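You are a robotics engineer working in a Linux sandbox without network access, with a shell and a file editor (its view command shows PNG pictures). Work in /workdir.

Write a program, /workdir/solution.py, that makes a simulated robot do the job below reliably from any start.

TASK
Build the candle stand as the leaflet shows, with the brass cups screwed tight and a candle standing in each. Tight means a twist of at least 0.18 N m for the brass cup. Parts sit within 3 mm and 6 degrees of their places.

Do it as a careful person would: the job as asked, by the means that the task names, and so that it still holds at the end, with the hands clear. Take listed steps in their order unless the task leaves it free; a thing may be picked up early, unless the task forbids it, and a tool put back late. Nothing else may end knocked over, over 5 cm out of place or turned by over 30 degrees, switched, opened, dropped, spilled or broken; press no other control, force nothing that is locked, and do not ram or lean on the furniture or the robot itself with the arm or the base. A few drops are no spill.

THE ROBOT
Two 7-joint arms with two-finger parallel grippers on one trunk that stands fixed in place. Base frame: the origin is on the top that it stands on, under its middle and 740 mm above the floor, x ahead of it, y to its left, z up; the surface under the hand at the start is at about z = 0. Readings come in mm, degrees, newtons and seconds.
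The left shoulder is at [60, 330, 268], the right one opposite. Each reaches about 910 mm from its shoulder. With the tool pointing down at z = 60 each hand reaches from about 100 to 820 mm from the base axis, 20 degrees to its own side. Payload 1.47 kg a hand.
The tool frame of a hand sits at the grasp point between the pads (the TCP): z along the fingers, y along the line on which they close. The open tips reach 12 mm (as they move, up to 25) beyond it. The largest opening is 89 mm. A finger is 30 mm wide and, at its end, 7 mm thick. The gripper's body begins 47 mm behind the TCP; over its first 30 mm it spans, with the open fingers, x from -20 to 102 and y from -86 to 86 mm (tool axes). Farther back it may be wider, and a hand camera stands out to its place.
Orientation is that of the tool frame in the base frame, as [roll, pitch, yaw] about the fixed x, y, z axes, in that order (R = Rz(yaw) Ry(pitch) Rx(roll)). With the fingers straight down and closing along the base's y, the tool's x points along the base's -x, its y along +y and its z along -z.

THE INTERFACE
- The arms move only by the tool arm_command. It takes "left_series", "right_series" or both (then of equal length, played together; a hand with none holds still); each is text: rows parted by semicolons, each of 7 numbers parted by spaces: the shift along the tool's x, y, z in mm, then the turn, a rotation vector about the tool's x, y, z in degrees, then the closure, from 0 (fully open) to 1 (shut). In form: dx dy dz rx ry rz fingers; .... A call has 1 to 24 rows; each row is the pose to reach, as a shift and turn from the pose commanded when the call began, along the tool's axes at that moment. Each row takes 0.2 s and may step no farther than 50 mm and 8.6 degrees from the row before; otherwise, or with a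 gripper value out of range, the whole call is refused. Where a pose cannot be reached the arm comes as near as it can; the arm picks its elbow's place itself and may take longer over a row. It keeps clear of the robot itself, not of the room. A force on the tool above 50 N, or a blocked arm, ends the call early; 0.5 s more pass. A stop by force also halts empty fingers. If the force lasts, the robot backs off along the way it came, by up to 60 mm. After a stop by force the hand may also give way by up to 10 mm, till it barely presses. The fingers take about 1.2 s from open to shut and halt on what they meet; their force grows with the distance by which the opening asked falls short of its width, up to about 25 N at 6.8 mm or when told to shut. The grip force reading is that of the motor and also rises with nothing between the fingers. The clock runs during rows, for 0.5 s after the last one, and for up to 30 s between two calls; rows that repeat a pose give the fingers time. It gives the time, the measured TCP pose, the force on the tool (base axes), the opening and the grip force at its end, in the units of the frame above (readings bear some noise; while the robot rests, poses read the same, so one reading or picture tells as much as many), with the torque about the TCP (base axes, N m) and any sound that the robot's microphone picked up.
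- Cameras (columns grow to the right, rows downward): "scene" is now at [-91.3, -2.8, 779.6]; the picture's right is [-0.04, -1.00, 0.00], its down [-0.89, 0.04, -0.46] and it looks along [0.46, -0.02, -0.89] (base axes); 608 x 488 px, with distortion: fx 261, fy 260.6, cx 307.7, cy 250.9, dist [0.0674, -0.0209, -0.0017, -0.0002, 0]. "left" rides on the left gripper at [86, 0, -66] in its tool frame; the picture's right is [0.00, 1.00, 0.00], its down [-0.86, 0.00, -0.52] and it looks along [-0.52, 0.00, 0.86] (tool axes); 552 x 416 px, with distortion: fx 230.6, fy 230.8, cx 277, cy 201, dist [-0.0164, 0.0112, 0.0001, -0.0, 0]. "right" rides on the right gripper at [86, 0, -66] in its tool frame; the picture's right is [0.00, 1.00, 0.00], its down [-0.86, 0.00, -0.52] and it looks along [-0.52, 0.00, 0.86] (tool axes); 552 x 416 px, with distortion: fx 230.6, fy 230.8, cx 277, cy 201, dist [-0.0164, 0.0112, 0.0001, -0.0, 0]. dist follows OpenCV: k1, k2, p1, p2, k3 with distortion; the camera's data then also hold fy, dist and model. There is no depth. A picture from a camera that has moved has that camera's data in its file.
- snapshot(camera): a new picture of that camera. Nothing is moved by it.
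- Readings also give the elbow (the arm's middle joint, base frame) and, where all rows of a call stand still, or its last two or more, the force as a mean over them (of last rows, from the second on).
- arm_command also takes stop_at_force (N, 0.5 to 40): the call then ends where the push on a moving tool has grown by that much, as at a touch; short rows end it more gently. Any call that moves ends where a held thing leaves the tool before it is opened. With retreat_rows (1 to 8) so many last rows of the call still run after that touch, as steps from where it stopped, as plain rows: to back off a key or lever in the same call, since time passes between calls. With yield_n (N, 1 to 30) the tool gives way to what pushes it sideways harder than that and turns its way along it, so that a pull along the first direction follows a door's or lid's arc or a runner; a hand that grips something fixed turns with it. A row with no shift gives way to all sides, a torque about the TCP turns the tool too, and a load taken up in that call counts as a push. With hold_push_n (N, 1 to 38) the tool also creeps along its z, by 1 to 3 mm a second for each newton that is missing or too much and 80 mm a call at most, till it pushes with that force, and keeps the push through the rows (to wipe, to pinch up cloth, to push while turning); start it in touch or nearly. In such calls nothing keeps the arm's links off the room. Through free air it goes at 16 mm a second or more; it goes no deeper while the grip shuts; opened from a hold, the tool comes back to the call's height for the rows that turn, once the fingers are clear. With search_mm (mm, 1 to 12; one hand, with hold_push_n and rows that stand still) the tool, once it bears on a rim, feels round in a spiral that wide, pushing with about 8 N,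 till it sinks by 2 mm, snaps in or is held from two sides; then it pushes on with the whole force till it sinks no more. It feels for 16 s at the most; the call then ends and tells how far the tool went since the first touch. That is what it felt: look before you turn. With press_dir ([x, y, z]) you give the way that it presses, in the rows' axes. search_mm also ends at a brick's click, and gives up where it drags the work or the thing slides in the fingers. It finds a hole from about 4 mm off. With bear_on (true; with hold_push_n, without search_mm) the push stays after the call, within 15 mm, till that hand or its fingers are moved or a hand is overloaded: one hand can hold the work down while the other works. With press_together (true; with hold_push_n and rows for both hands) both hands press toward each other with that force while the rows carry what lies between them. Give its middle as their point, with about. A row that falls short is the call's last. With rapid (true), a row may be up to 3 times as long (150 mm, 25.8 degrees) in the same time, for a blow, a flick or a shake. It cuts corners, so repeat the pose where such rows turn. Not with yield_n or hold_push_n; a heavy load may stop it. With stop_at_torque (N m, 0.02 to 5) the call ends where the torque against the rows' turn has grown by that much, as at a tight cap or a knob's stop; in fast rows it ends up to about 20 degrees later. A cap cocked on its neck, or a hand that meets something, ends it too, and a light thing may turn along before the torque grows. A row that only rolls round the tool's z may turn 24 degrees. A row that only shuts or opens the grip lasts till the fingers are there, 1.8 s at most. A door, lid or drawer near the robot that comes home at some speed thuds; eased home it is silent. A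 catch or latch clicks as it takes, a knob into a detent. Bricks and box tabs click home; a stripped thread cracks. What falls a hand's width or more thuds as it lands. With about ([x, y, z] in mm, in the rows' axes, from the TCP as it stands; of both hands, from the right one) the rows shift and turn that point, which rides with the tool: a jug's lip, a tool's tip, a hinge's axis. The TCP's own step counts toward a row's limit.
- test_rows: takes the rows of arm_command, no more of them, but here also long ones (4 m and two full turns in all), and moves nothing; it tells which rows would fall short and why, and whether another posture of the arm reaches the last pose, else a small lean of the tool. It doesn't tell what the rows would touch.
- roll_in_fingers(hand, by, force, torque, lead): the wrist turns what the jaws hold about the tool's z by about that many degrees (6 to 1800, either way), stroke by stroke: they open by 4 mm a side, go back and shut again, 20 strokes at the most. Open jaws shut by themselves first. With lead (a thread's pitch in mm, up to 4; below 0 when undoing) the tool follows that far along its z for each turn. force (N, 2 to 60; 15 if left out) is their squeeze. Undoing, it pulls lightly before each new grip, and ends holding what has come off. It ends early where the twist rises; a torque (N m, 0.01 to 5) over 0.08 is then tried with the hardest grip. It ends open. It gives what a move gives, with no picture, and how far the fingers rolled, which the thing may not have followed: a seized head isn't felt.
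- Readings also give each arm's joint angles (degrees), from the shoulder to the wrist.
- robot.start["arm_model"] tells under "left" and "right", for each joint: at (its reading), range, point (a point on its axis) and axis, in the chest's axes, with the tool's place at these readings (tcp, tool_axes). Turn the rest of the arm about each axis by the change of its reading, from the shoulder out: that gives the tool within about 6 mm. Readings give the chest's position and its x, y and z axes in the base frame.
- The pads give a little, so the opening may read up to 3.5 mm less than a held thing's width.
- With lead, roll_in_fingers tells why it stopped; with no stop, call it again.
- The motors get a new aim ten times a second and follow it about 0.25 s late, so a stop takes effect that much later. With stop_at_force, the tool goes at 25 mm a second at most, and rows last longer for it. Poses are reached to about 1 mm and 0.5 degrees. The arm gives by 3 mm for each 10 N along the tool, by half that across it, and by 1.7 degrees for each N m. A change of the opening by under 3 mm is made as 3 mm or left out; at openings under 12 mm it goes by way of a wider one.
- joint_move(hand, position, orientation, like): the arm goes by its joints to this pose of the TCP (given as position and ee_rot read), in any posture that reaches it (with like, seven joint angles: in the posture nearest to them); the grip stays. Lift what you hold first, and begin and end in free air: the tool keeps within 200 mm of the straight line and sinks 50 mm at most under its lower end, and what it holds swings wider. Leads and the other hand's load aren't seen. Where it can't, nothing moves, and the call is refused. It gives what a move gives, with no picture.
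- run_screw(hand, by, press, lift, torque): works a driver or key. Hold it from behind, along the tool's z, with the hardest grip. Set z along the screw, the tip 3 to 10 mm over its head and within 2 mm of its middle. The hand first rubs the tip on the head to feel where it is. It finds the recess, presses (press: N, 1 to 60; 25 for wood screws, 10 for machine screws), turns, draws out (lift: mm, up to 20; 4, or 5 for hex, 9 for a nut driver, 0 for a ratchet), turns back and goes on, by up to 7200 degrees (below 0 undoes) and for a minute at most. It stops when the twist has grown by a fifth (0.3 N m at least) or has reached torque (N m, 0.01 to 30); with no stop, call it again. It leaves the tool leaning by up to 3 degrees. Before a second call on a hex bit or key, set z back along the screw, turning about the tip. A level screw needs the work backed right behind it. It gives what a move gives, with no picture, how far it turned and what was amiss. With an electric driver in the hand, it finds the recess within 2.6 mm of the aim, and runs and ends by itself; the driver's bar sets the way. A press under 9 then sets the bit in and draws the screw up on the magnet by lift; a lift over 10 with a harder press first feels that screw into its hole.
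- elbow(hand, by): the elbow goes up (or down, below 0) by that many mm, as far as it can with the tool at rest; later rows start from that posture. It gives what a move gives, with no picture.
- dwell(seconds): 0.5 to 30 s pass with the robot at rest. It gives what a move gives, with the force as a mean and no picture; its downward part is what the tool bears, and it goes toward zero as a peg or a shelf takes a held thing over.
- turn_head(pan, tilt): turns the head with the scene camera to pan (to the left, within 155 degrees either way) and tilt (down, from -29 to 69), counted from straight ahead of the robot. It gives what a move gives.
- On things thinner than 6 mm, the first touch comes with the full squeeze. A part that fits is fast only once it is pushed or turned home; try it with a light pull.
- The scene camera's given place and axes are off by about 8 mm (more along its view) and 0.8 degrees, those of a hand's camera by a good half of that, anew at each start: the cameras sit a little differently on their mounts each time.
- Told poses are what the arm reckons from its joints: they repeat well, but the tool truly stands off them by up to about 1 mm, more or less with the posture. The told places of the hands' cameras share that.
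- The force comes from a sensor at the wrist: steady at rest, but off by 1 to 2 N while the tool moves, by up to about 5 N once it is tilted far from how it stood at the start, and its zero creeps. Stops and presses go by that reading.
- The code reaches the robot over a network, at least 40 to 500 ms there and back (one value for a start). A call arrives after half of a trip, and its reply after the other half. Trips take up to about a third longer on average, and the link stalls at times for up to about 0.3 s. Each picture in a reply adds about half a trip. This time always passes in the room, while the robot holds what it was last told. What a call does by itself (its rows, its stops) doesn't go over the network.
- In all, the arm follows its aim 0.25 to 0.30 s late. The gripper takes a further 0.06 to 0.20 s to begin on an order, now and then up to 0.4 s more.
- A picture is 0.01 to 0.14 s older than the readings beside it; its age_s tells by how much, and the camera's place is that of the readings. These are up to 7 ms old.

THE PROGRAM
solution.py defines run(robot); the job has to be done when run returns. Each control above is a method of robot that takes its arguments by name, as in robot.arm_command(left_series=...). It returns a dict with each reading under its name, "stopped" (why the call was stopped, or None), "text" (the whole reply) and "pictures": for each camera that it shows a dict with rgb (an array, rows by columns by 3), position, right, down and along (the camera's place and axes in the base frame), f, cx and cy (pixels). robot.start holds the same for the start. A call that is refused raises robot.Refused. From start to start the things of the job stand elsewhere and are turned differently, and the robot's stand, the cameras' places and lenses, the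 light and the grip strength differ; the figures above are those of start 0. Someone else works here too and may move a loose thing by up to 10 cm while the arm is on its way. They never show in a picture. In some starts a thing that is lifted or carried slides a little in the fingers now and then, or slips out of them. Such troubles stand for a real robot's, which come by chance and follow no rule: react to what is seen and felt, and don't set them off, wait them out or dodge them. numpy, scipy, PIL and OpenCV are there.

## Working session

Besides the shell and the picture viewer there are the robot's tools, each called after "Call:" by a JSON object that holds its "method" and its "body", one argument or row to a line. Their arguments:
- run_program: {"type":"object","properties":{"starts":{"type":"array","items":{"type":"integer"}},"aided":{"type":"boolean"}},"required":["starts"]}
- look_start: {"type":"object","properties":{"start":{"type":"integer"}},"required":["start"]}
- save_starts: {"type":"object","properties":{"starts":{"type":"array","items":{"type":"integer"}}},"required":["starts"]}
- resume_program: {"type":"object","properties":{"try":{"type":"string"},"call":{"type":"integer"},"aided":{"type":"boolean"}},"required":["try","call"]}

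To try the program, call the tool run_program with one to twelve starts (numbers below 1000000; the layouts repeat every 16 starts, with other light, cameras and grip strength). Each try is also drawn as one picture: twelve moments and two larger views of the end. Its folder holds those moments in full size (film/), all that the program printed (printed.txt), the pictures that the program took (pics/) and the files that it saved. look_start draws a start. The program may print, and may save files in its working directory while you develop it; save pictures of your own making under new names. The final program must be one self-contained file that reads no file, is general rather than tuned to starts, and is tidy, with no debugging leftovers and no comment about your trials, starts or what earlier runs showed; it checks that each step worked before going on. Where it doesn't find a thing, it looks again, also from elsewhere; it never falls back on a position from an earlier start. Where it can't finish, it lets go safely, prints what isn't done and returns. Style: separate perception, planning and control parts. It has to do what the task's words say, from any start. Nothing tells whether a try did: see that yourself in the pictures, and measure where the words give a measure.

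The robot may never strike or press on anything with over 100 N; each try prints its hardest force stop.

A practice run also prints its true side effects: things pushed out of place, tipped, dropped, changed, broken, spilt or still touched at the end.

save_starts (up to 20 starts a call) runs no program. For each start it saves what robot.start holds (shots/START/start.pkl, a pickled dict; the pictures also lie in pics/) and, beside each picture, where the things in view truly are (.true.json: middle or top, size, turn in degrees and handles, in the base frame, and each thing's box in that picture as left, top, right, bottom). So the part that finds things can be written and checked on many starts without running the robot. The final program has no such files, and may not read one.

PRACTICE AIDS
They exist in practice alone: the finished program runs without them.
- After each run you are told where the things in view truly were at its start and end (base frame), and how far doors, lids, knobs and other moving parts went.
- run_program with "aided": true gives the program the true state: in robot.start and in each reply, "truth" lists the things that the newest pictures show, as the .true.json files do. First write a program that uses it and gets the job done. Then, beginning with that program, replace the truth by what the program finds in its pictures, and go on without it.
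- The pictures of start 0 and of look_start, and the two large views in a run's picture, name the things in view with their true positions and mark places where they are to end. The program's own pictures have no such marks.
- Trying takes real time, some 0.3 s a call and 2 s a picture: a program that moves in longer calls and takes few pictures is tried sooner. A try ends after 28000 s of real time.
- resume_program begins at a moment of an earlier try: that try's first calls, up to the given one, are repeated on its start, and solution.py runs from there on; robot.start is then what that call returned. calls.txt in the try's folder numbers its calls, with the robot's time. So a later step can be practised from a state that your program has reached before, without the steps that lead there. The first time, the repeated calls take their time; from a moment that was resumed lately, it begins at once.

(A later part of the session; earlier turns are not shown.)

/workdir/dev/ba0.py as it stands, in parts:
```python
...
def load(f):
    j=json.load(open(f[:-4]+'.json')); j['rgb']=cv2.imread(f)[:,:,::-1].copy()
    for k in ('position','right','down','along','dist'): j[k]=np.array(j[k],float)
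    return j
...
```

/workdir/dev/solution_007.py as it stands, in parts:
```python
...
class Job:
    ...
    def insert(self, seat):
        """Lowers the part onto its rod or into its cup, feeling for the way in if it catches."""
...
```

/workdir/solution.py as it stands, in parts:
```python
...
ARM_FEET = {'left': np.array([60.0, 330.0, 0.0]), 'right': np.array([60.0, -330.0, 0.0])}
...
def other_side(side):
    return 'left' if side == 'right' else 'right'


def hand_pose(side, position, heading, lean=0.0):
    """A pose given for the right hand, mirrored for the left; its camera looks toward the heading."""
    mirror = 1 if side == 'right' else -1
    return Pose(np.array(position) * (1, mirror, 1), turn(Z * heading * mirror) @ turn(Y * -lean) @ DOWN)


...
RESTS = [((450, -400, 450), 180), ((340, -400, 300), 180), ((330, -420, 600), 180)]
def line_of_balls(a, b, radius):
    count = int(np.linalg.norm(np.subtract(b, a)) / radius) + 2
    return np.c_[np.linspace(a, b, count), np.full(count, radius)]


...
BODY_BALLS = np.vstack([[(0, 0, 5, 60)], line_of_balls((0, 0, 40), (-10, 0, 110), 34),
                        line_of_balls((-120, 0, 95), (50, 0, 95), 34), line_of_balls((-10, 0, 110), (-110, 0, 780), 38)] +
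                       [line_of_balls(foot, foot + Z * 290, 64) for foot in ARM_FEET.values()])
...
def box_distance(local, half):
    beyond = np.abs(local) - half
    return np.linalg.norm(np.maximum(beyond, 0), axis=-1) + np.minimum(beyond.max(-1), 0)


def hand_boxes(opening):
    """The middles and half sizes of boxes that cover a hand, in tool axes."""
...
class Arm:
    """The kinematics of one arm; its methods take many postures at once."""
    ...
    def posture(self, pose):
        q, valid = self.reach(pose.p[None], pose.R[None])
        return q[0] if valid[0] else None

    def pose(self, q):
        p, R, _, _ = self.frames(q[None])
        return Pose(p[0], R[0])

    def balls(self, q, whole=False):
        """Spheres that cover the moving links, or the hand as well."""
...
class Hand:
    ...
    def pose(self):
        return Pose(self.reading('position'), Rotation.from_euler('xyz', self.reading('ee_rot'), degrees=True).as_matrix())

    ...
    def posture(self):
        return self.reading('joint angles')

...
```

```bash
cd /workdir; cat > dev/s3.py <<'E'
import pickle,sys,collections,re
sys.path.insert(0,'/workdir')
from solution import *
np.set_printoptions(precision=0,suppress=True,linewidth=200)
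rows,hov=pickle.load(open('/tmp/self_rows.pkl','rb'))
am,cp,ca,out=pickle.load(open(f'/workdir/runs/015_start43/self.pkl','rb'))
start={'arm_model':am,'chest position':cp,'chest axes':ca}
arms={k:Arm(k,start) for k in ('left','right')}
restq={s:arms[s].posture(hand_pose(s,*RESTS[0])) for s in arms}
print(restq)
def seg(a,b): return np.linspace(a,b,40)
mid,half=hand_boxes(58)
def dists(r,pts):
    loc=(pts-r['p'])@r['R']
    dh=box_distance(loc[:,None]-mid,half)  # pts x boxes
    db=cdist(pts,r['balls'][:,:3])-r['balls'][:,3]
    return dh,db
for why in ('other arm','body'):
  print(why)
  for r in [r for r in rows if r['first'] and why in r['why']][:60]:
    o=other_side(r['side'])
    if why=='other arm':
        pts=seg(ARM_FEET[o],ARM_FEET[o]+Z*290); ob=arms[o].balls(restq[o][None],whole=True)[0]
        dh,db=dists(r,pts); dh2,db2=dists(r,ob[:,:3])
        i=np.unravel_index(dh.argmin(),dh.shape); j=np.unravel_index(db.argmin(),db.shape)
        print(r['side'][0],r['k'],r['p'],r['q'],'foot: hand %.0f box%d z%.0f arm %.0f b%d'%(dh.min()-64,i[1],pts[i[0],2],db.min()-64,j[1]),'links: %.0f %.0f'%((dh2-ob[:,3:]).min(),(db2-ob[:,3:]).min()), np.unravel_index((db2-ob[:,3:]).argmin(),db2.shape)[0])
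    else:
        B=BODY_BALLS; dh,db=dists(r,B[:,:3]); dh-=B[:,3:]; db-=B[:,3:]
        i=np.unravel_index(dh.argmin(),dh.shape); j=np.unravel_index(db.argmin(),db.shape)
        print(r['side'][0],r['k'],r['p'],r['q'],'hand %.0f box%d'%(dh.min(),i[1]),B[i[0]],'arm %.0f b%d'%(db.min(),j[1]),B[j[0]])
E
python3 dev/s3.py
```

```text
{'left': array([-10., -11.,   0.,  92.,   0.,  99., -10.]), 'right': array([-10., -11.,   0.,  92.,  -0.,  99., -10.])}
other arm
r 2 [175. 256. 216.] [ 80.  18.  -5. 100.  12.  53. 133.] foot: hand 34 box2 z290 arm 89 b9 links: 107 98 2
r 2 [202. 373. 216.] [ 80.  39.  -4.  70.  11.  55. 153.] foot: hand 8 box12 z245 arm 67 b9 links: 103 72 2
r 1 [200. 325. 230.] [ 79.  23.  -3.  95.  14.  39. 154.] foot: hand 3 box12 z268 arm 83 b9 links: 99 95 2
r 7 [211. 225. 144.] [ 79.  30.   1.  90. -15.  68. 124.] foot: hand 34 box2 z245 arm 28 b9 links: 153 61 0
r 1 [171. 213. 230.] [ 76.  18.   6.  94.  -7.  70. 110.] foot: hand 32 box2 z290 arm 75 b9 links: 87 40 2
r 1 [168. 234. 230.] [ 76.  21.   6.  89.  -7.  72. 110.] foot: hand 17 box2 z290 arm 65 b9 links: 79 30 2
r 4 [249. 253. 187.] [ 78.  28.   3.  88. -28.  65.  99.] foot: hand 37 box1 z290 arm 37 b9 links: 132 38 0
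r 1 [163. 214. 230.] [ 82.  17.  -0.  94.  -5.  70. 108.] foot: hand 27 box2 z290 arm 72 b9 links: 80 36 2
r 3 [118. 174. 201.] [ 74.  -3.   2. 133.  55.  36. -93.] foot: hand 56 box3 z290 arm 168 b9 links: 143 209 0
r 1 [ 79. 167. 230.] [ 74.   0.   4. 121.  31.  55. -91.] foot: hand 51 box12 z268 arm 130 b9 links: 100 138 0
r 1 [ 48. 129. 230.] [  70.   23.    1.   95.   38.  100. -137.] foot: hand 43 box12 z268 arm 83 b9 links: 135 146 0
r 1 [ -1. 140. 230.] [  75.    9.    7.  110.   34.   77. -121.] foot: hand 42 box12 z290 arm 82 b9 links: 92 92 0
r 1 [ 50. 131. 230.] [  69.   20.    1.  101.   41.   96. -135.] foot: hand 50 box12 z260 arm 100 b9 links: 138 161 0
r 1 [126. 191. 230.] [ 76.  10.   7. 104.   0.  65. -74.] foot: hand 16 box3 z290 arm 86 b9 links: 78 58 2
r 1 [ 93. 163. 230.] [ 80.   6.  11. 110. -12.  66. -78.] foot: hand 28 box12 z290 arm 89 b9 links: 71 45 0
r 1 [141. 186. 230.] [ 75.  10.   6. 105.  -0.  65. -73.] foot: hand 15 box3 z290 arm 93 b9 links: 89 66 2
r 1 [ 92. 174. 230.] [ 77.   6.   8. 110.   2.  63. -63.] foot: hand 30 box3 z290 arm 92 b9 links: 74 64 0
l 1 [ 176. -198.  230.] [  78.    8.    2.  109.   -7.   55. -141.] foot: hand 37 box8 z268 arm 103 b9 links: 107 81 2
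l 1 [ 181. -269.  230.] [  80.   27.   -0.   81.   -3.   71. -120.] foot: hand 12 box1 z290 arm 64 b9 links: 66 31 2
l 1 [ 187. -264.  230.] [  75.   31.    1.   73.    5.   79. -126.] foot: hand 23 box3 z290 arm 86 b9 links: 91 67 2
l 1 [ 207. -270.  230.] [  76.   29.    1.   77.   -1.   73. -133.] foot: hand 35 box8 z290 arm 86 b9 links: 90 59 2
l 1 [ 148. -218.  230.] [  81.   16.    1.   97.   -2.   67. -117.] foot: hand 4 box8 z290 arm 73 b9 links: 65 42 2
l 3 [ 169. -323.  201.] [76. 45.  6. 56.  0. 81. 65.] foot: hand -8 box2 z283 arm 41 b9 links: 94 51 0
l 4 [ 165. -338.  187.] [75. 50.  5. 50.  5. 83. 75.] foot: hand -2 box2 z275 arm 42 b9 links: 115 63 0
l 4 [ 233. -244.  187.] [ 77.  27.  -4.  87.   1.  66. -81.] foot: hand 20 box3 z283 arm 94 b9 links: 156 108 2
l 2 [ 237. -265.  216.] [  78.   29.   -2.   81.   -8.   69. -100.] foot: hand 5 box3 z290 arm 82 b9 links: 118 63 2
l 3 [ 214. -268.  201.] [ 73.  30.  -0.  80.   7.  70. -93.] foot: hand 0 box3 z275 arm 94 b9 links: 134 105 2
l 12 [ 134. -111.   73.] [ 79.  16.   6. 124. -17.  51. 140.] foot: hand 74 box1 z238 arm 68 b11 links: 223 128 0
l 1 [ 124. -150.  230.] [ 82.  13.   9. 100. -17.  82. 138.] foot: hand 44 box2 z290 arm 65 b9 links: 74 7 0
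l 2 [  96. -133.  216.] [ 79.   2.   8. 116.  -4.  65. 132.] foot: hand 74 box1 z290 arm 104 b9 links: 102 74 0
l 9 [ 154. -102.  116.] [ 78.  16.   5. 115. -13.  67. 155.] foot: hand 86 box1 z275 arm 61 b11 links: 201 99 0
l 1 [ 126. -112.  230.] [ 80.  15.   8.  96. -12.  93. 159.] foot: hand 62 box2 z290 arm 68 b9 links: 98 12 0
l 1 [   6. -151.  230.] [ 78.  11.   0. 109.  42.  80.  56.] foot: hand 33 box12 z283 arm 80 b9 links: 107 116 0
l 1 [ -49. -158.  230.] [ 80.  16.   0. 108.  52.  83.  53.] foot: hand 34 box12 z268 arm 50 b9 links: 101 107 0
l 1 [   7. -159.  230.] [ 78.   0.   4. 124.  47.  59.  73.] foot: hand 41 box12 z260 arm 116 b9 links: 127 137 0
l 1 [ -45. -157.  230.] [ 80.  16.   0. 108.  52.  84.  53.] foot: hand 33 box12 z268 arm 52 b9 links: 103 109 0
l 1 [ 189. -268.  230.] [79. 20.  0. 93. -4. 58. 24.] foot: hand 3 box12 z268 arm 73 b9 links: 85 49 2
l 13 [ 207. -328.   60.] [84. 45. -6. 83. -7. 43. 50.] foot: hand -4 box1 z223 arm -3 b11 links: 211 111 0
r 6 [114.  49. 158.] [ 78.  10.  10. 115. -11.  82. -15.] foot: hand 80 box3 z186 arm 75 b11 links: 187 78 0
r 4 [117.  87. 187.] [ 81.  10.  13. 112. -22.  82. -34.] foot: hand 66 box1 z290 arm 76 b9 links: 138 48 0
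r 1 [137.  92. 230.] [ 77.   3.   8. 112. -11.  79. -35.] foot: hand 55 box3 z290 arm 118 b9 links: 128 73 0
r 1 [ 71. 103. 230.] [ 78.   7.  11. 106.  -1.  84.   0.] foot: hand 32 box3 z290 arm 96 b9 links: 95 40 0
r 1 [131. 103. 230.] [ 74.  -2.   7. 119.  -1.  68. -17.] foot: hand 58 box3 z290 arm 141 b9 links: 135 111 2
r 1 [138.  89. 230.] [ 77.  -0.   8. 116. -10.  75. -40.] foot: hand 64 box3 z290 arm 128 b9 links: 131 86 0
r 1 [180. 253. 230.] [ 77.  33.   4.  70.  -4.  86. -11.] foot: hand 8 box8 z290 arm 63 b9 links: 76 32 2
r 1 [172. 217. 230.] [ 66.  12.  10. 104.  11.  58. -65.] foot: hand 9 box3 z290 arm 119 b9 links: 104 116 2
r 1 [182. 161. 230.] [ 71.  -5.  14. 130. -47.  41. -92.] foot: hand 68 box12 z260 arm 127 b9 links: 132 131 0
r 1 [107. 176. 230.] [  77.   -4.   14.  129.  -36.   40. -105.] foot: hand 39 box12 z268 arm 124 b9 links: 108 118 0
r 1 [146. 168. 230.] [  74.   -5.   14.  130.  -40.   40. -100.] foot: hand 48 box12 z268 arm 126 b9 links: 118 124 0
r 1 [131. 212. 230.] [61. 33.  3. 83. 45. 95. 54.] foot: hand 29 box6 z238 arm 139 b9 links: 171 121 12
r 1 [105. 183. 230.] [ 65.  16.   1. 105.  46.  79.  58.] foot: hand 42 box8 z260 arm 139 b9 links: 164 189 0
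r 1 [106. 151. 230.] [69. 19.  3. 95. 25. 89. 46.] foot: hand 45 box8 z260 arm 108 b9 links: 127 137 2
r 1 [152. 461. 230.] [ 80.  55.  -7.  47.  40.  57. 117.] foot: hand 11 box12 z283 arm 62 b4 links: 110 78 0
r 2 [136. 121. 216.] [ 92.   7.   1. 113. -28.  75. 125.] foot: hand 68 box8 z283 arm 84 b9 links: 110 48 0
r 1 [108. 147. 230.] [ 93.   9.   2. 107. -23.  76. 121.] foot: hand 38 box8 z290 arm 79 b9 links: 78 29 0
r 6 [105.  85. 158.] [ 94.  12.   1. 115. -22.  78. 145.] foot: hand 67 box1 z290 arm 73 b10 links: 161 70 0
r 1 [151. 142. 230.] [ 94.  12.   1. 106. -35.  81. 125.] foot: hand 48 box8 z290 arm 64 b9 links: 93 29 0
r 1 [109. 130. 230.] [ 94.   5.   3. 113. -28.  75. 120.] foot: hand 53 box8 z290 arm 97 b9 links: 97 56 0
l 1 [  92. -161.  230.] [ 78.  -2.   5. 121.  11.  53. -52.] foot: hand 23 box3 z290 arm 124 b9 links: 98 112 0
l 1 [ 116. -163.  230.] [ 76.   1.  -3. 120.  34.  57. -96.] foot: hand 62 box3 z290 arm 154 b9 links: 114 170 0
body
r 15 [217. 347.  32.] [ 80.  51.  -5.  78.  11.  41. 156.] hand 19 box12 [ 60. 330. 116.  64.] arm 46 b4 [ 60. 330. 290.  64.]
r 13 [ 173. -426.   60.] [  9.  -7.   5. 169. -36.  68. -13.] hand 12 box8 [  60. -330.   58.   64.] arm 61 b8 [  60. -330.  290.   64.]
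r 13 [ 160. -450.   60.] [  5. -17.  -4. 175. -41.  65. -18.] hand 14 box8 [  60. -330.  116.   64.] arm 32 b8 [  60. -330.  290.   64.]
r 11 [ 166. -382.   87.] [ -7.  -1.  -5. 154.  -7.  81.  -4.] hand 24 box5 [  60. -330.  116.   64.] arm 69 b0 [  60. -330.  290.   64.]
r 9 [ 148. -413.  116.] [ -2. -27.   7. 169. -20.  82. -21.] hand 2 box8 [  60. -330.  174.   64.] arm 57 b8 [  60. -330.  290.   64.]
r 5 [ 148. -375.  173.] [-13. -19.   4. 154.  -6. 100.  -7.] hand 0 box5 [  60. -330.  174.   64.] arm 70 b0 [  60. -330.  290.   64.]
r 4 [ 124. -411.  187.] [-14. -26.   1. 157. -15. 102. -14.] hand -3 box5 [  60. -330.  174.   64.] arm 71 b0 [  60. -330.  290.   64.]
l 6 [-27. 262. 158.] [118. -30.   0. 160.  10.  93.  11.] hand 8 box5 [ 60. 330. 174.  64.] arm 6 b11 [-43.   0. 333.  38.]
l 12 [ 186. -333.   73.] [79. 51.  1. 68. -1. 62. 83.] hand 5 box2 [  60. -330.  174.   64.] arm 13 b4 [  60. -330.  290.   64.]
l 12 [ 198. -349.   73.] [ 78.  51.   3.  69. -10.  56.  56.] hand 3 box2 [  60. -330.  174.   64.] arm 0 b10 [  60. -330.  290.   64.]
l 1 [  4. 209. 230.] [ 59. -51.  -6. 163.  26. 107.  39.] hand -4 box8 [ 60. 330. 232.  64.] arm 73 b9 [ 60. 330. 290.  64.]
l 1 [  5. 202. 230.] [ 55. -49. -10. 165.  28. 107.  41.] hand -4 box8 [ 60. 330. 232.  64.] arm 67 b9 [ 60. 330. 290.  64.]
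l 15 [-22. -98.  32.] [ 80.  27.   2. 123.  51.  61.  33.] hand -6 box7 [ 0.  0.  5. 60.] arm 66 b9 [50.  0. 95. 34.]
l 11 [152. 407.  87.] [-78. -30.   0. 173.  20.  74.  19.] hand 3 box8 [ 60. 330. 116.  64.] arm 38 b8 [ 60. 330. 290.  64.]
l 11 [143. 413.  87.] [-77. -31.  -0. 172.  17.  73.  18.] hand 10 box7 [ 60. 330. 116.  64.] arm 39 b8 [ 60. 330. 290.  64.]
r 13 [153. 418.  60.] [66. 65.  9. 59. 58. 56. 71.] hand 9 box12 [ 60. 330. 116.  64.] arm 82 b0 [  60. -330.  290.   64.]
l 15 [ 199. -261.   32.] [73. 39.  5. 96. -6. 43. 28.] hand 15 box12 [  60. -330.  116.   64.] arm 42 b11 [  60. -330.  290.   64.]
l 9 [ 200. -305.  116.] [ 76.  34.   4.  92. -11.  44.  36.] hand 2 box12 [  60. -330.  174.   64.] arm 15 b9 [  60. -330.  290.   64.]
l 13 [67. -5. 60.] [  75.   13.   -5.  135.   35.   65. -154.] hand -2 box0 [50.  0. 95. 34.] arm 69 b0 [ 60. 330. 290.  64.]
r 10 [ 134. -245.  101.] [ 17. -19.   2. 164.  15.  80.  11.] hand 7 box10 [  60. -330.  116.   64.] arm 70 b0 [  60. -330.  290.   64.]
r 13 [ 141. -234.   60.] [ 10. -21.  -1. 173.  25.  66.  17.] hand 4 box12 [  60. -330.  116.   64.] arm 38 b8 [  60. -330.  290.   64.]
r 2 [ 120. -213.  216.] [  5. -42.  -5. 163.  26. 106.  32.] hand -6 box12 [  60. -330.  232.   64.] arm 75 b0 [  60. -330.  290.   64.]
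r 10 [ 147. -258.  101.] [ 17. -22.   1. 165.  11.  79.   9.] hand 11 box9 [  60. -330.  116.   64.] arm 70 b0 [  60. -330.  290.   64.]
r 10 [ 142. -243.  101.] [ 13. -30.  -7. 171.  17.  77.  21.] hand 6 box11 [  60. -330.  116.   64.] arm 47 b8 [  60. -330.  290.   64.]
l 11 [ -3. 412.  87.] [-113.  -21.    2.  166.   -7.   75.   -7.] hand 8 box9 [ 60. 330.  58.  64.] arm 70 b0 [ 60. 330. 290.  64.]
l 2 [121. 270. 216.] [ 50. -49.   3. 158.  -2. 106.  -7.] hand 0 box9 [ 60. 330. 232.  64.] arm 77 b0 [ 60. 330. 290.  64.]
l 10 [ 172. -288.  101.] [75. 48. -1. 66. 14. 77. 47.] hand 18 box10 [  60. -330.  116.   64.] arm 50 b9 [  60. -330.  290.   64.]
l 10 [ 164. -270.  101.] [72. 49.  1. 65. 20. 83. 46.] hand 15 box10 [  60. -330.  116.   64.] arm 73 b9 [  60. -330.  290.   64.]
l 10 [178. 318. 101.] [-25. -38.   1. 172.  16.  77.  19.] hand 11 box6 [ 60. 330. 116.  64.] arm 37 b8 [ 60. 330. 290.  64.]
l 15 [210. 317.  32.] [-32.  -9.  -5. 172.  37.  56.  15.] hand 15 box8 [ 60. 330.  58.  64.] arm 48 b8 [ 60. 330. 290.  64.]
l 3 [166. 311. 201.] [-24. -43.  -1. 160.  14. 102.  20.] hand 4 box5 [ 60. 330. 174.  64.] arm 75 b0 [ 60. 330. 290.  64.]
l 5 [152. 340. 173.] [-15. -48.   1. 164.   3.  96.   4.] hand 4 box5 [ 60. 330. 174.  64.] arm 74 b8 [ 60. 330. 290.  64.]
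r 15 [204. 380.  32.] [ 73.  51.   4.  84.  43.  25. -75.] hand 17 box8 [ 60. 330.  58.  64.] arm 58 b4 [ 60. 330. 232.  64.]
r 6 [ 148. -356.  158.] [-18. -31.  -3. 160.   1.  95.   3.] hand 7 box9 [  60. -330.  174.   64.] arm 72 b0 [  60. -330.  290.   64.]
r 11 [ 165. -365.   87.] [ -9.  -2.   4. 156.  -6.  81.  -4.] hand 19 box5 [  60. -330.  116.   64.] arm 69 b0 [  60. -330.  290.   64.]
r 11 [ 165. -354.   87.] [-11. -27.   3. 169.  -1.  73.  -3.] hand 22 box5 [  60. -330.   58.   64.] arm 58 b8 [  60. -330.  290.   64.]
l 5 [152. 291. 173.] [ 10. -43.   0. 162.   5.  95.   7.] hand 6 box5 [ 60. 330. 174.  64.] arm 75 b0 [ 60. 330. 290.  64.]
l 11 [157. 270.  87.] [ 14. -27.   5. 169.   9.  73.   6.] hand 19 box5 [ 60. 330.  58.  64.] arm 58 b8 [ 60. 330. 290.  64.]
l 6 [173. 325. 158.] [ 30. -36.   0. 162. -12.  92. -15.] hand 9 box10 [ 60. 330. 174.  64.] arm 73 b0 [ 60. 330. 290.  64.]
l 11 [153. 372.  87.] [-31. -23.  -1. 167.   3.  75.   4.] hand 14 box5 [ 60. 330.  58.  64.] arm 66 b8 [ 60. 330. 290.  64.]
l 4 [110. 404. 187.] [-37. -25. -10. 154.  -5. 103.   1.] hand -0 box9 [ 60. 330. 174.  64.] arm 71 b0 [ 60. 330. 290.  64.]
l 6 [114. 405. 158.] [-47. -33. -16. 161.  -1.  94.  11.] hand 4 box5 [ 60. 330. 174.  64.] arm 73 b0 [ 60. 330. 290.  64.]
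l 11 [185. 335.  87.] [-31. -36.   8. 173.  17.  72.  14.] hand 21 box5 [ 60. 330.  58.  64.] arm 36 b8 [ 60. 330. 290.  64.]
l 11 [166. 368.  87.] [-31. -17.  -0. 164.   6.  75.   5.] hand 20 box5 [ 60. 330.  58.  64.] arm 70 b0 [ 60. 330. 290.  64.]
l 9 [-58. 333. 116.] [-140.  -22.   -6.  163.  -18.   84.  -12.] hand 10 box10 [ 60. 330. 116.  64.] arm 71 b0 [ 60. 330. 290.  64.]
l 13 [-79. 332.  60.] [-132.   -3.    0.  165.  -30.   70.  -11.] hand 16 box12 [ 60. 330. 116.  64.] arm 69 b0 [ 60. 330. 290.  64.]
l 10 [-65. 362. 101.] [-128.  -12.    7.  163.  -22.   81.  -14.] hand 14 box12 [ 60. 330. 116.  64.] arm 69 b0 [ 60. 330. 290.  64.]
l 13 [-99. 297.  60.] [-136.  -19.  -13.  173.  -41.   65.  -19.] hand 25 box12 [ 60. 330. 116.  64.] arm 40 b8 [ 60. 330. 290.  64.]
l 5 [-51. 328. 173.] [-141.  -25.   -5.  157.  -15.   99.  -12.] hand 3 box9 [ 60. 330. 174.  64.] arm 71 b0 [ 60. 330. 290.  64.]
l 2 [-27. 342. 216.] [-151.  -39.   -9.  155.   -6.  107.    1.] hand -1 box9 [ 60. 330. 232.  64.] arm 74 b0 [ 60. 330. 290.  64.]
l 11 [152. 305.  87.] [ 15. -17.   0. 164.   0.  77.  -0.] hand 15 box9 [ 60. 330.  58.  64.] arm 70 b0 [ 60. 330. 290.  64.]
```

```bash
cd /workdir; cat > dev/s4.py <<'E'
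import pickle,sys,collections,re
sys.path.insert(0,'/workdir')
from solution import *
np.set_printoptions(precision=0,suppress=True,linewidth=200)
rows,hov=pickle.load(open('/tmp/self_rows.pkl','rb'))
am,cp,ca,out=pickle.load(open(f'/workdir/runs/015_start43/self.pkl','rb'))
start={'arm_model':am,'chest position':cp,'chest axes':ca}
arms={k:Arm(k,start) for k in ('left','right')}
restq={s:arms[s].posture(hand_pose(s,*RESTS[0])) for s in arms}
mid,half=hand_boxes(58)
def gap(p,R,balls,B):
    loc=(B[:,:3]-p)@R
    return (box_distance(loc[:,None]-mid,half)-B[:,3:]).min(),(cdist(B[:,:3],balls[:,:3])-balls[:,3]-B[:,3:]).min()
OB={s:np.vstack([line_of_balls(ARM_FEET[other_side(s)]+Z*200,ARM_FEET[other_side(s)]+Z*290,64),arms[other_side(s)].balls(restq[other_side(s)][None],whole=True)[0]]) for s in arms}
def hist(name,ok,bad,edges):
    print(name); print(' edges',np.array(edges)); print(' ok   ',np.histogram(ok,edges)[0]); print(' bad  ',np.histogram(bad,edges)[0])
# per test: min over rows that were fine, and value at first bad row
tests=[rows[i:i+15] for i in range(0,len(rows),15)]
def per_test(f,why,only=lambda t:True):
    ok,bad=[],[]
    for t in tests:
        if not only(t): continue
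        b=[r for r in t if r['first']]
        if b and why in b[0]['why']: bad.append(min(f(r) for r in t))
        elif not b: ok.append(min(f(r) for r in t))
    return ok,bad
hist('other arm',*per_test(lambda r:min(gap(r['p'],r['R'],r['balls'],OB[r['side']])),'other'),list(range(-20,141,10)))
for lo,hi in((0,130),(130,300)):
    F={s:line_of_balls(ARM_FEET[s]+Z*lo,ARM_FEET[s]+Z*min(hi,290),64) for s in arms}
    hist('own foot %d'%lo,*per_test(lambda r:gap(r['p'],r['R'],r['balls'],F[r['side']])[0],'body'),list(range(-10,51,5)))
C=BODY_BALLS[np.abs(BODY_BALLS[:,1])<100]
hist('mast',*per_test(lambda r:min(gap(r['p'],r['R'],r['balls'],C)),'body',lambda t:abs(t[-1]['p'][1])<170),list(range(-10,51,5)))
def hv(h):
    side,ok,q,p=h; a=arms[side]; P=a.pose(q); return min(gap(P.p,P.R,a.balls(q[None])[0],OB[side]))
hist('hover',[hv(h) for h in hov if h[1]],[hv(h) for h in hov if not h[1]],list(range(-20,141,10)))
print([(h[2],h[3]) for h in hov if not h[1] and hv(h)>80])
E
python3 dev/s4.py
```

```text
other arm
 edges [-20 -10   0  10  20  30  40  50  60  70  80  90 100 110 120 130 140]
 ok    [ 0  0  6 11 22 33 44 33 56 40 45 38 36 34 21 29]
 bad   [ 0 14 25  8 17 14 14 15 11  4  1  1  0  0  0  0]
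own foot 0
 edges [-10  -5   0   5  10  15  20  25  30  35  40  45  50]
 ok    [ 0  0  0  0  0  9 10 16 15 17 21 23]
 bad   [ 2  7 10  7  8  5  1  0  0  0  0  0]
own foot 130
 edges [-10  -5   0   5  10  15  20  25  30  35  40  45  50]
 ok    [ 0  0  0  0  0  9 10 16 15 18 20 23]
 bad   [ 2  7 10  8  7  5  1  0  0  0  0  0]
mast
 edges [-10  -5   0   5  10  15  20  25  30  35  40  45  50]
 ok    [19 33 29 34 37 37 31 28 33 29 28 19]
 bad   [1 0 0 0 0 0 0 0 0 0 0 0]
hover
 edges [-20 -10   0  10  20  30  40  50  60  70  80  90 100 110 120 130 140]
 ok    [0 0 3 2 5 5 6 8 9 7 9 4 3 8 2 1]
 bad   [ 0  0  4  7 16  8 10  7  3  1  0  0  0  0  0  0]
[(array([-165.,  -49.,   -0.,  156.,   17.,  100.,   32.]), array([ -34., -435.,  230.])), (array([-165.,  -44.,   -0.,  154.,   17.,   98.,   31.]), array([-56., 437., 230.])), (array([ 72., -21.,  -0., 138.,   0.,  64.,  85.]), array([168., -13., 230.]))]
```

```bash
cd /workdir; cat src/d_world.py; cat dev/ed.py
```

```text
def in_front(clouds, view, subject):
    """Those of some upright things that stand nearer to a camera than a subject's place; all if there is none."""
    def away(point):
        return np.linalg.norm((point - view.camera.p)[:2])

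    return [cloud for cloud in clouds if subject is None or away(cloud.mean(0)) < away(subject)]


@dataclass
class Shot:
    """A picture from a hand's camera, with that hand's pose and opening, and clouds that cover what it holds."""
    picture: dict
    tool: Pose
    opening: float
    load: list = field(default_factory=list)


class Camera:
    """A hand's camera: how it sits off its told place, and how it shows colours."""

    def __init__(self):
        self.mount, self.tint, self.slack = np.zeros(6), None, 6.0

    def develop(self, shot, subject=None):
        """A view that is blind to the robot, or only to what of it stands in front of a subject's place."""
        view = View(shot.picture, self.mount)
        hand = [shot.tool.apply(cloud) for cloud in hand_clouds(shot.opening, self.slack)]
        view = view.without(hand + shot.load + in_front(ROBOT_CLOUDS, view, subject))
        if self.tint is not None:
            classify(view, self.tint)
        return view

    def balance(self, shots):
        self.tint = board_tint([self.develop(shot) for shot in shots])

    def calibrate(self, shots, board):
        """Finds the mount with which upright parts, seen from several sides, keep their places."""
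        views = [self.develop(shot) for shot in shots]

        def level(xy):
            return board.inside(xy) > -250 and abs(board.inside(xy)) > 25

        marks = distinct([s for view in views for s in find_parts([view], board, level, SMALL_KINDS, examine_upright)
                          if s.quality > 0.7])
        guess = np.array([board.resting(SHAPES[mark.kind], mark.pose.p).p for mark in marks])
        places = guess
        for reach in (12, 0):
            sights = [(view, k, pixel) for view in views for k, mark in enumerate(marks)
                      for pixel in centre_pixel(view, SHAPES[mark.kind], Pose(places[k]), reach)]
            if len(sights) < len(marks) + 4:
                return False
            self.mount, places = adjust_mount(sights, guess)
            for view in views:
                view.remount(self.mount)
        self.slack = 1.5
        return True


SMALL_KINDS = BEADS + ('cup',)


def centre_pixel(view, shape, pose, reach):
    """Where a view shows the middle of an upright part near this pose: one pixel, or none."""
    whole = view.camera.local(pose.p)[2] > 50 and view.shows(view.project(pose.apply(shape.cloud))).all()
    if not whole or view.ray(view.project(pose.p))[2] > -0.55:
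        return []
    pose, support = fit([(view, shape)], centred(view, shape, pose, reach)[0] if reach else pose, leeway(10, 0, 0))
    return [view.project(pose.p)] if support > 0.6 else []


def adjust_mount(sights, guess):
    """The mount and the places that best explain some sights, each a view, a place's index and a pixel."""
    def misses(values):
        mount, places = Pose().nudged(values[:6]), values[6:].reshape(-1, 3)
        pixels = [(view.project(places[k], view.told @ mount) - pixel) / 0.3 for view, k, pixel in sights]
        return np.concatenate(pixels + [values[:3] / 5, values[3:6], ((places - guess) / (50, 50, 0.3)).ravel()])

    rough = least_squares(misses, np.r_[np.zeros(6), guess.ravel()], loss='soft_l1')
    values = least_squares(misses, rough.x, loss='cauchy', f_scale=1.5).x
    return values[:6], values[6:].reshape(-1, 3)


def clouds_of(kind, pose):
    return [pose.apply(piece) for piece in SHAPES[kind].pieces]


class World:
    """What is known of the table: the room, the stand with what is seated on it, and the loose parts."""

    def __init__(self):
        self.board = self.room = self.stand = self.rack = None
        self.seats = leaflet_seats()
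        self.seated = []
        self.rider = None       # how far above its seat the next part is, if it is on its rod but not done with
        self.in_hand = False    # whether the next part is being carried
        self.loose = []
        self.doubtful = []      # places where a close look did not find what a far one had shown

    @property
    def next_seat(self):
        return next((seat for seat in self.seats if seat not in self.seated), None)

    @property
    def ground(self):
        return replace(self.board, stand=self.stand)

    def needed(self, kind):
        """How many parts of a kind must still lie loose."""
        under_way = self.next_seat if self.in_hand or self.rider is not None else None
        return sum(seat.kind == kind for seat in self.seats if seat not in self.seated and seat != under_way)

    def seat_next(self):
        self.seated.append(self.next_seat)
        self.rider = None

    def seat_pose(self, seat):
        return self.stand @ Pose(seat.middle)

    def on_stand(self, stand):
        """The seats whose parts are on the stand, each with that part's pose."""
        found = [(seat, stand @ Pose(seat.middle)) for seat in self.seated]
        if self.rider is not None:
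            found.append((self.next_seat, stand @ Pose(self.next_seat.middle + Z * self.rider)))
        return found

    def seated_clouds(self, stand):
        return [cloud for seat, pose in self.on_stand(stand) for cloud in clouds_of(seat.kind, pose)]

    def rod_targets(self, views, rod):
        """What shows best of a rod, in the stand's frame: its bare end and its topmost part, but for a loose candle."""
        stack = [(seat.kind, pose.p) for seat, pose in self.on_stand(Pose()) if seat.rod == rod and seat.kind != 'candle']
        shapes = [SHAPES[kind].moved(middle) for kind, middle in stack[-1:]]
        foot = 3 + max((shape.cloud[:, 2].max() for shape in shapes), default=0)
        shapes += [rod_shape(rod, foot)] if foot < ROD_LENGTHS[rod] - 12 else []
        candles = [cloud for seat, pose in self.on_stand(self.stand or Pose()) if seat.kind == 'candle'
                   for cloud in clouds_of(seat.kind, pose)]
        return [(view, shape) for view in (view.without(candles) for view in views) for shape in shapes]

    def stand_targets(self, views, pose):
        covered = self.seated_clouds(pose)
        return ([base_target(view.without(covered), pose) for view in views] +
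                [target for rod in range(3) for target in self.rod_targets(views, rod)])

    def find_stand(self, views):
        """Looks for the stand anywhere; tells whether it was found."""
        starts = [pose for pose in (rough_base(views), self.stand) if pose]
        fits = [fit(self.stand_targets(views, pose), pose, leeway(20, 5, 5, 8), reaches=(6, 5, 4, 3, 3, 2, 2, 1.5, 1.5))
                for pose in starts]
        pose, support = max(fits, key=lambda f: f[1], default=(None, 0.0))
        log('find_stand', [round(f[1], 2) for f in fits], pose and pose.p, pose and round(pose.tilt, 1))  #DEV
        if support < 0.5:
            return False
        if pose.R[:, 0] @ (self.stand.R[:, 0] if self.stand else Y) < 0:
            pose = pose @ Pose(R=turn(Z * 180))
        if pose.tilt < 1.2:
            ground = BOARD_TOP if pose.p[2] - BASE_HEIGHT > BOARD_TOP / 2 - 1 else 0.0
            pose = Pose([*pose.p[:2], ground + BASE_HEIGHT], swing(pose.axis, Z) @ pose.R)
        self.stand = pose
        return True

    def track_stand(self, views, rod):
        """Refits the stand near where it was, best at this rod; tells whether the views bear that out."""
        pose, support = fit(self.stand_targets(views, self.stand), self.stand, leeway(3, 0, 0, 1.5),
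                            reaches=(6, 4, 3, 2, 1.5, 1.5))
        there, rod_support = fit(self.rod_targets(views, rod), pose, leeway(0.3, 0, 0), reaches=(2, 1.5, 1.5))
        log('track', pose.p - self.stand.p, there.p - pose.p, 'sup %.2f %.2f' % (support, rod_support), 'rod', there.apply(X * ROD_SPOTS[rod]))  #DEV
        if support > 0.5:
            self.stand = there if rod_support > 0.4 else pose
        return support > 0.35

    def height_on_rod(self, views, seat):
        """How far above this seat the views show a part on its rod, or None if they show none."""
        shape, home = SHAPES[seat.kind], self.seat_pose(seat)
        others = [cloud for other, pose in self.on_stand(self.stand) if other.rod != seat.rod
                  for cloud in clouds_of(other.kind, pose)]
        views = [view.unshaded().without(in_front(others, view, home.p)) for view in views]
        views = [view for view in views if view.shows(view.project(home.apply(shape.cloud))).mean() > 0.4]
        targets = [(view, shape) for view in sorted(views, key=lambda view: -view.scale(home.p))[:3]]
        slide = np.c_[leeway(0.6 if seat.kind == 'candle' else 0.15, 0, 0), np.r_[home.axis * 3, 0, 0, 0]]
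        best, height = 0.5, None
        for start in np.arange(0, seat.entry, 4.0) if targets else ():
            pose, quality = rated_fit(targets, home.shifted(home.axis * start), slide)
            if start == 0: log('rod-check', seat, 'q %.2f h %.1f' % (quality, (pose.p - home.p) @ home.axis))  #DEV
            if quality > best:
                best, height = quality, float((pose.p - home.p) @ home.axis)
            if best > 0.7:
                break
        log('  best q %.2f' % best, height)  #DEV
        return height if height is None or height > -1.5 * seat.tolerance else None

    def open_ground(self, xy):
        """Whether a loose part can lie at this place."""
        room, (x, y) = self.room, xy[:2]
        on_leaflet = x > room.leaflet[0] and room.leaflet[1] < y < room.leaflet[2]
        on_rod = np.linalg.norm(rod_feet(self.stand)[:, :2] - (x, y), axis=1).min() < 24
        return -90 < x < room.far and room.right < y < room.left and not on_leaflet and not on_rod

    def clear_of_stand(self, view, subject=None):
        """A view that is blind to the stacks on the stand, or only to those in front of a subject's place."""
        return view.without(in_front(self.seated_clouds(self.stand), view, subject))

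    def find_loose(self, views):
        """Lists the loose parts anew, from views of the whole table."""
        views = [self.clear_of_stand(view) for view in views]
        standing = [s for s in standing_candles(views, self.ground, self.rack) if self.open_ground(s.pose.p)]
        if len(standing) > 1 and (self.rack is None or len(standing) == 3 == self.needed('candle')):
            self.rack = rectangle(np.float32([s.pose.p[:2] for s in standing]), RACK_TOP)[0]
        views = [view.without([c for s in standing for c in clouds_of('candle', s.pose)]) for view in views]
        found = standing + lying_candles(views, self.ground) + find_parts(views, self.ground, self.open_ground, SMALL_KINDS)
        for s in found:
            s.quality -= 0.15 * self.doubts(s)
        self.loose = []
        for kind in SHAPES:
            ranked = distinct([s for s in found if s.kind == kind and self.open_ground(s.pose.p)])
            self.loose += [s for k, s in enumerate(ranked) if k < self.needed(kind) or s.quality > 0.72]

    def forget(self, part):
        self.doubtful.append(part.pose.p)
        self.loose = [s for s in self.loose if s is not part]

    def doubts(self, part):
        return sum(np.linalg.norm(part.pose.p - place) < 8 for place in self.doubtful)

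    def missing(self):
        return [kind for kind in SHAPES if sum(s.kind == kind for s in self.loose) < self.needed(kind)]

    def refit(self, view, part, reach):
        """Fits a loose part to a close view; tells whether it lies within reach of where it was thought to."""
        view = self.clear_of_stand(view, part.pose.p)
        if part.kind == 'candle' and part.pose.tilt < 30:
            seen = examine_candle([view], part.pose)
        else:
            lean = 8 if part.pose.tilt > 0 or part.kind == 'ball' else 0
            seen = appraise([view], part.kind, part.pose, leeway(5, 0.15, lean))
        if part.kind != 'candle' and seen.quality < (0.9 if part.pose.tilt > 0 else 0.6):
            afresh = examine([view], part.kind, seen.pose.p, self.ground)
            seen = afresh if afresh.quality > seen.quality + 0.07 else seen
        edges = fit([(view.unshaded(), SHAPES[part.kind])], seen.pose, leeway(0.1, 0, 0), reaches=(1.5,))[1]
        log('refit', part.kind, seen.pose.p, seen.pose.p - part.pose.p, 'tilt %.0f/%.0f e %.2f q %.2f' % (part.pose.tilt, seen.pose.tilt, edges, seen.quality))  #DEV
        if max(seen.quality, edges) < 0.47 - 0.07 * self.doubts(part) or np.linalg.norm(seen.pose.p - part.pose.p) > reach:
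            return False
        axis = Z if part.pose.tilt == 0 and seen.pose.tilt < 7 else seen.pose.axis
        axis = -axis if SHAPES[part.kind].two_way and axis @ part.pose.axis < 0 else axis
        part.pose = Pose(seen.pose.p, swing(part.pose.axis, axis) @ part.pose.R)
        return True

    def notice(self, view):
        """Adds the parts that a view shows where none was known."""
        def unknown(xy):
            near = np.linalg.norm(xy - view.camera.p[:2]) < 1.3 * view.camera.p[2]
            return near and self.open_ground(xy) and all(np.linalg.norm(xy - s.pose.p[:2]) > 14 for s in self.loose)

        tall = [c for s in self.loose if s.kind == 'candle' for c in clouds_of(s.kind, s.pose)]
        for seen in find_parts([self.clear_of_stand(view).without(tall)], self.ground, unknown, SMALL_KINDS):
            whole = view.shows(view.project(seen.pose.apply(SHAPES[seen.kind].cloud))).mean() > 0.8
            if seen.quality > 0.65 and whole and unknown(seen.pose.p[:2]):
                log('noticed', seen.kind, seen.pose.p, 'tilt %.0f q %.2f' % (seen.pose.tilt, seen.quality))  #DEV
                self.loose = [s for s in self.loose if np.linalg.norm(s.pose.p - seen.pose.p) > 28] + [seen]
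import re
def sub(f,a,b):
    f='/workdir/src/'+{'a':'a_common.py','b':'b_vision.py','c':'c_detect.py','d':'d_world.py','e':'e_plan.py','f':'f_control.py','g':'g_job.py'}.get(f,f)
    s=open(f).read(); assert s.count(a)==1,(f,s.count(a),a); open(f,'w').write(s.replace(a,b))
def redef(f,name,new):
    """replace a top-level def/class or a method (name like '    def foo') up to the next def of the same or lower indent"""
    f='/workdir/src/'+{'a':'a_common.py','b':'b_vision.py','c':'c_detect.py','d':'d_world.py','e':'e_plan.py','f':'f_control.py','g':'g_job.py'}[f]
    L=open(f).read().split('\n'); ind=len(name)-len(name.lstrip())
    i,=[k for k,l in enumerate(L) if l.startswith(name+'(') or l.startswith(name+':')]
    j=i+1
    while j<len(L) and (not L[j].strip() or len(L[j])-len(L[j].lstrip())>ind): j+=1
    while not L[j-1].strip(): j-=1
    L[i:j]=new.strip('\n').split('\n') if new else []
    if not new:
        while i<len(L) and not L[i].strip(): del L[i]
    open(f,'w').write('\n'.join(L))
```

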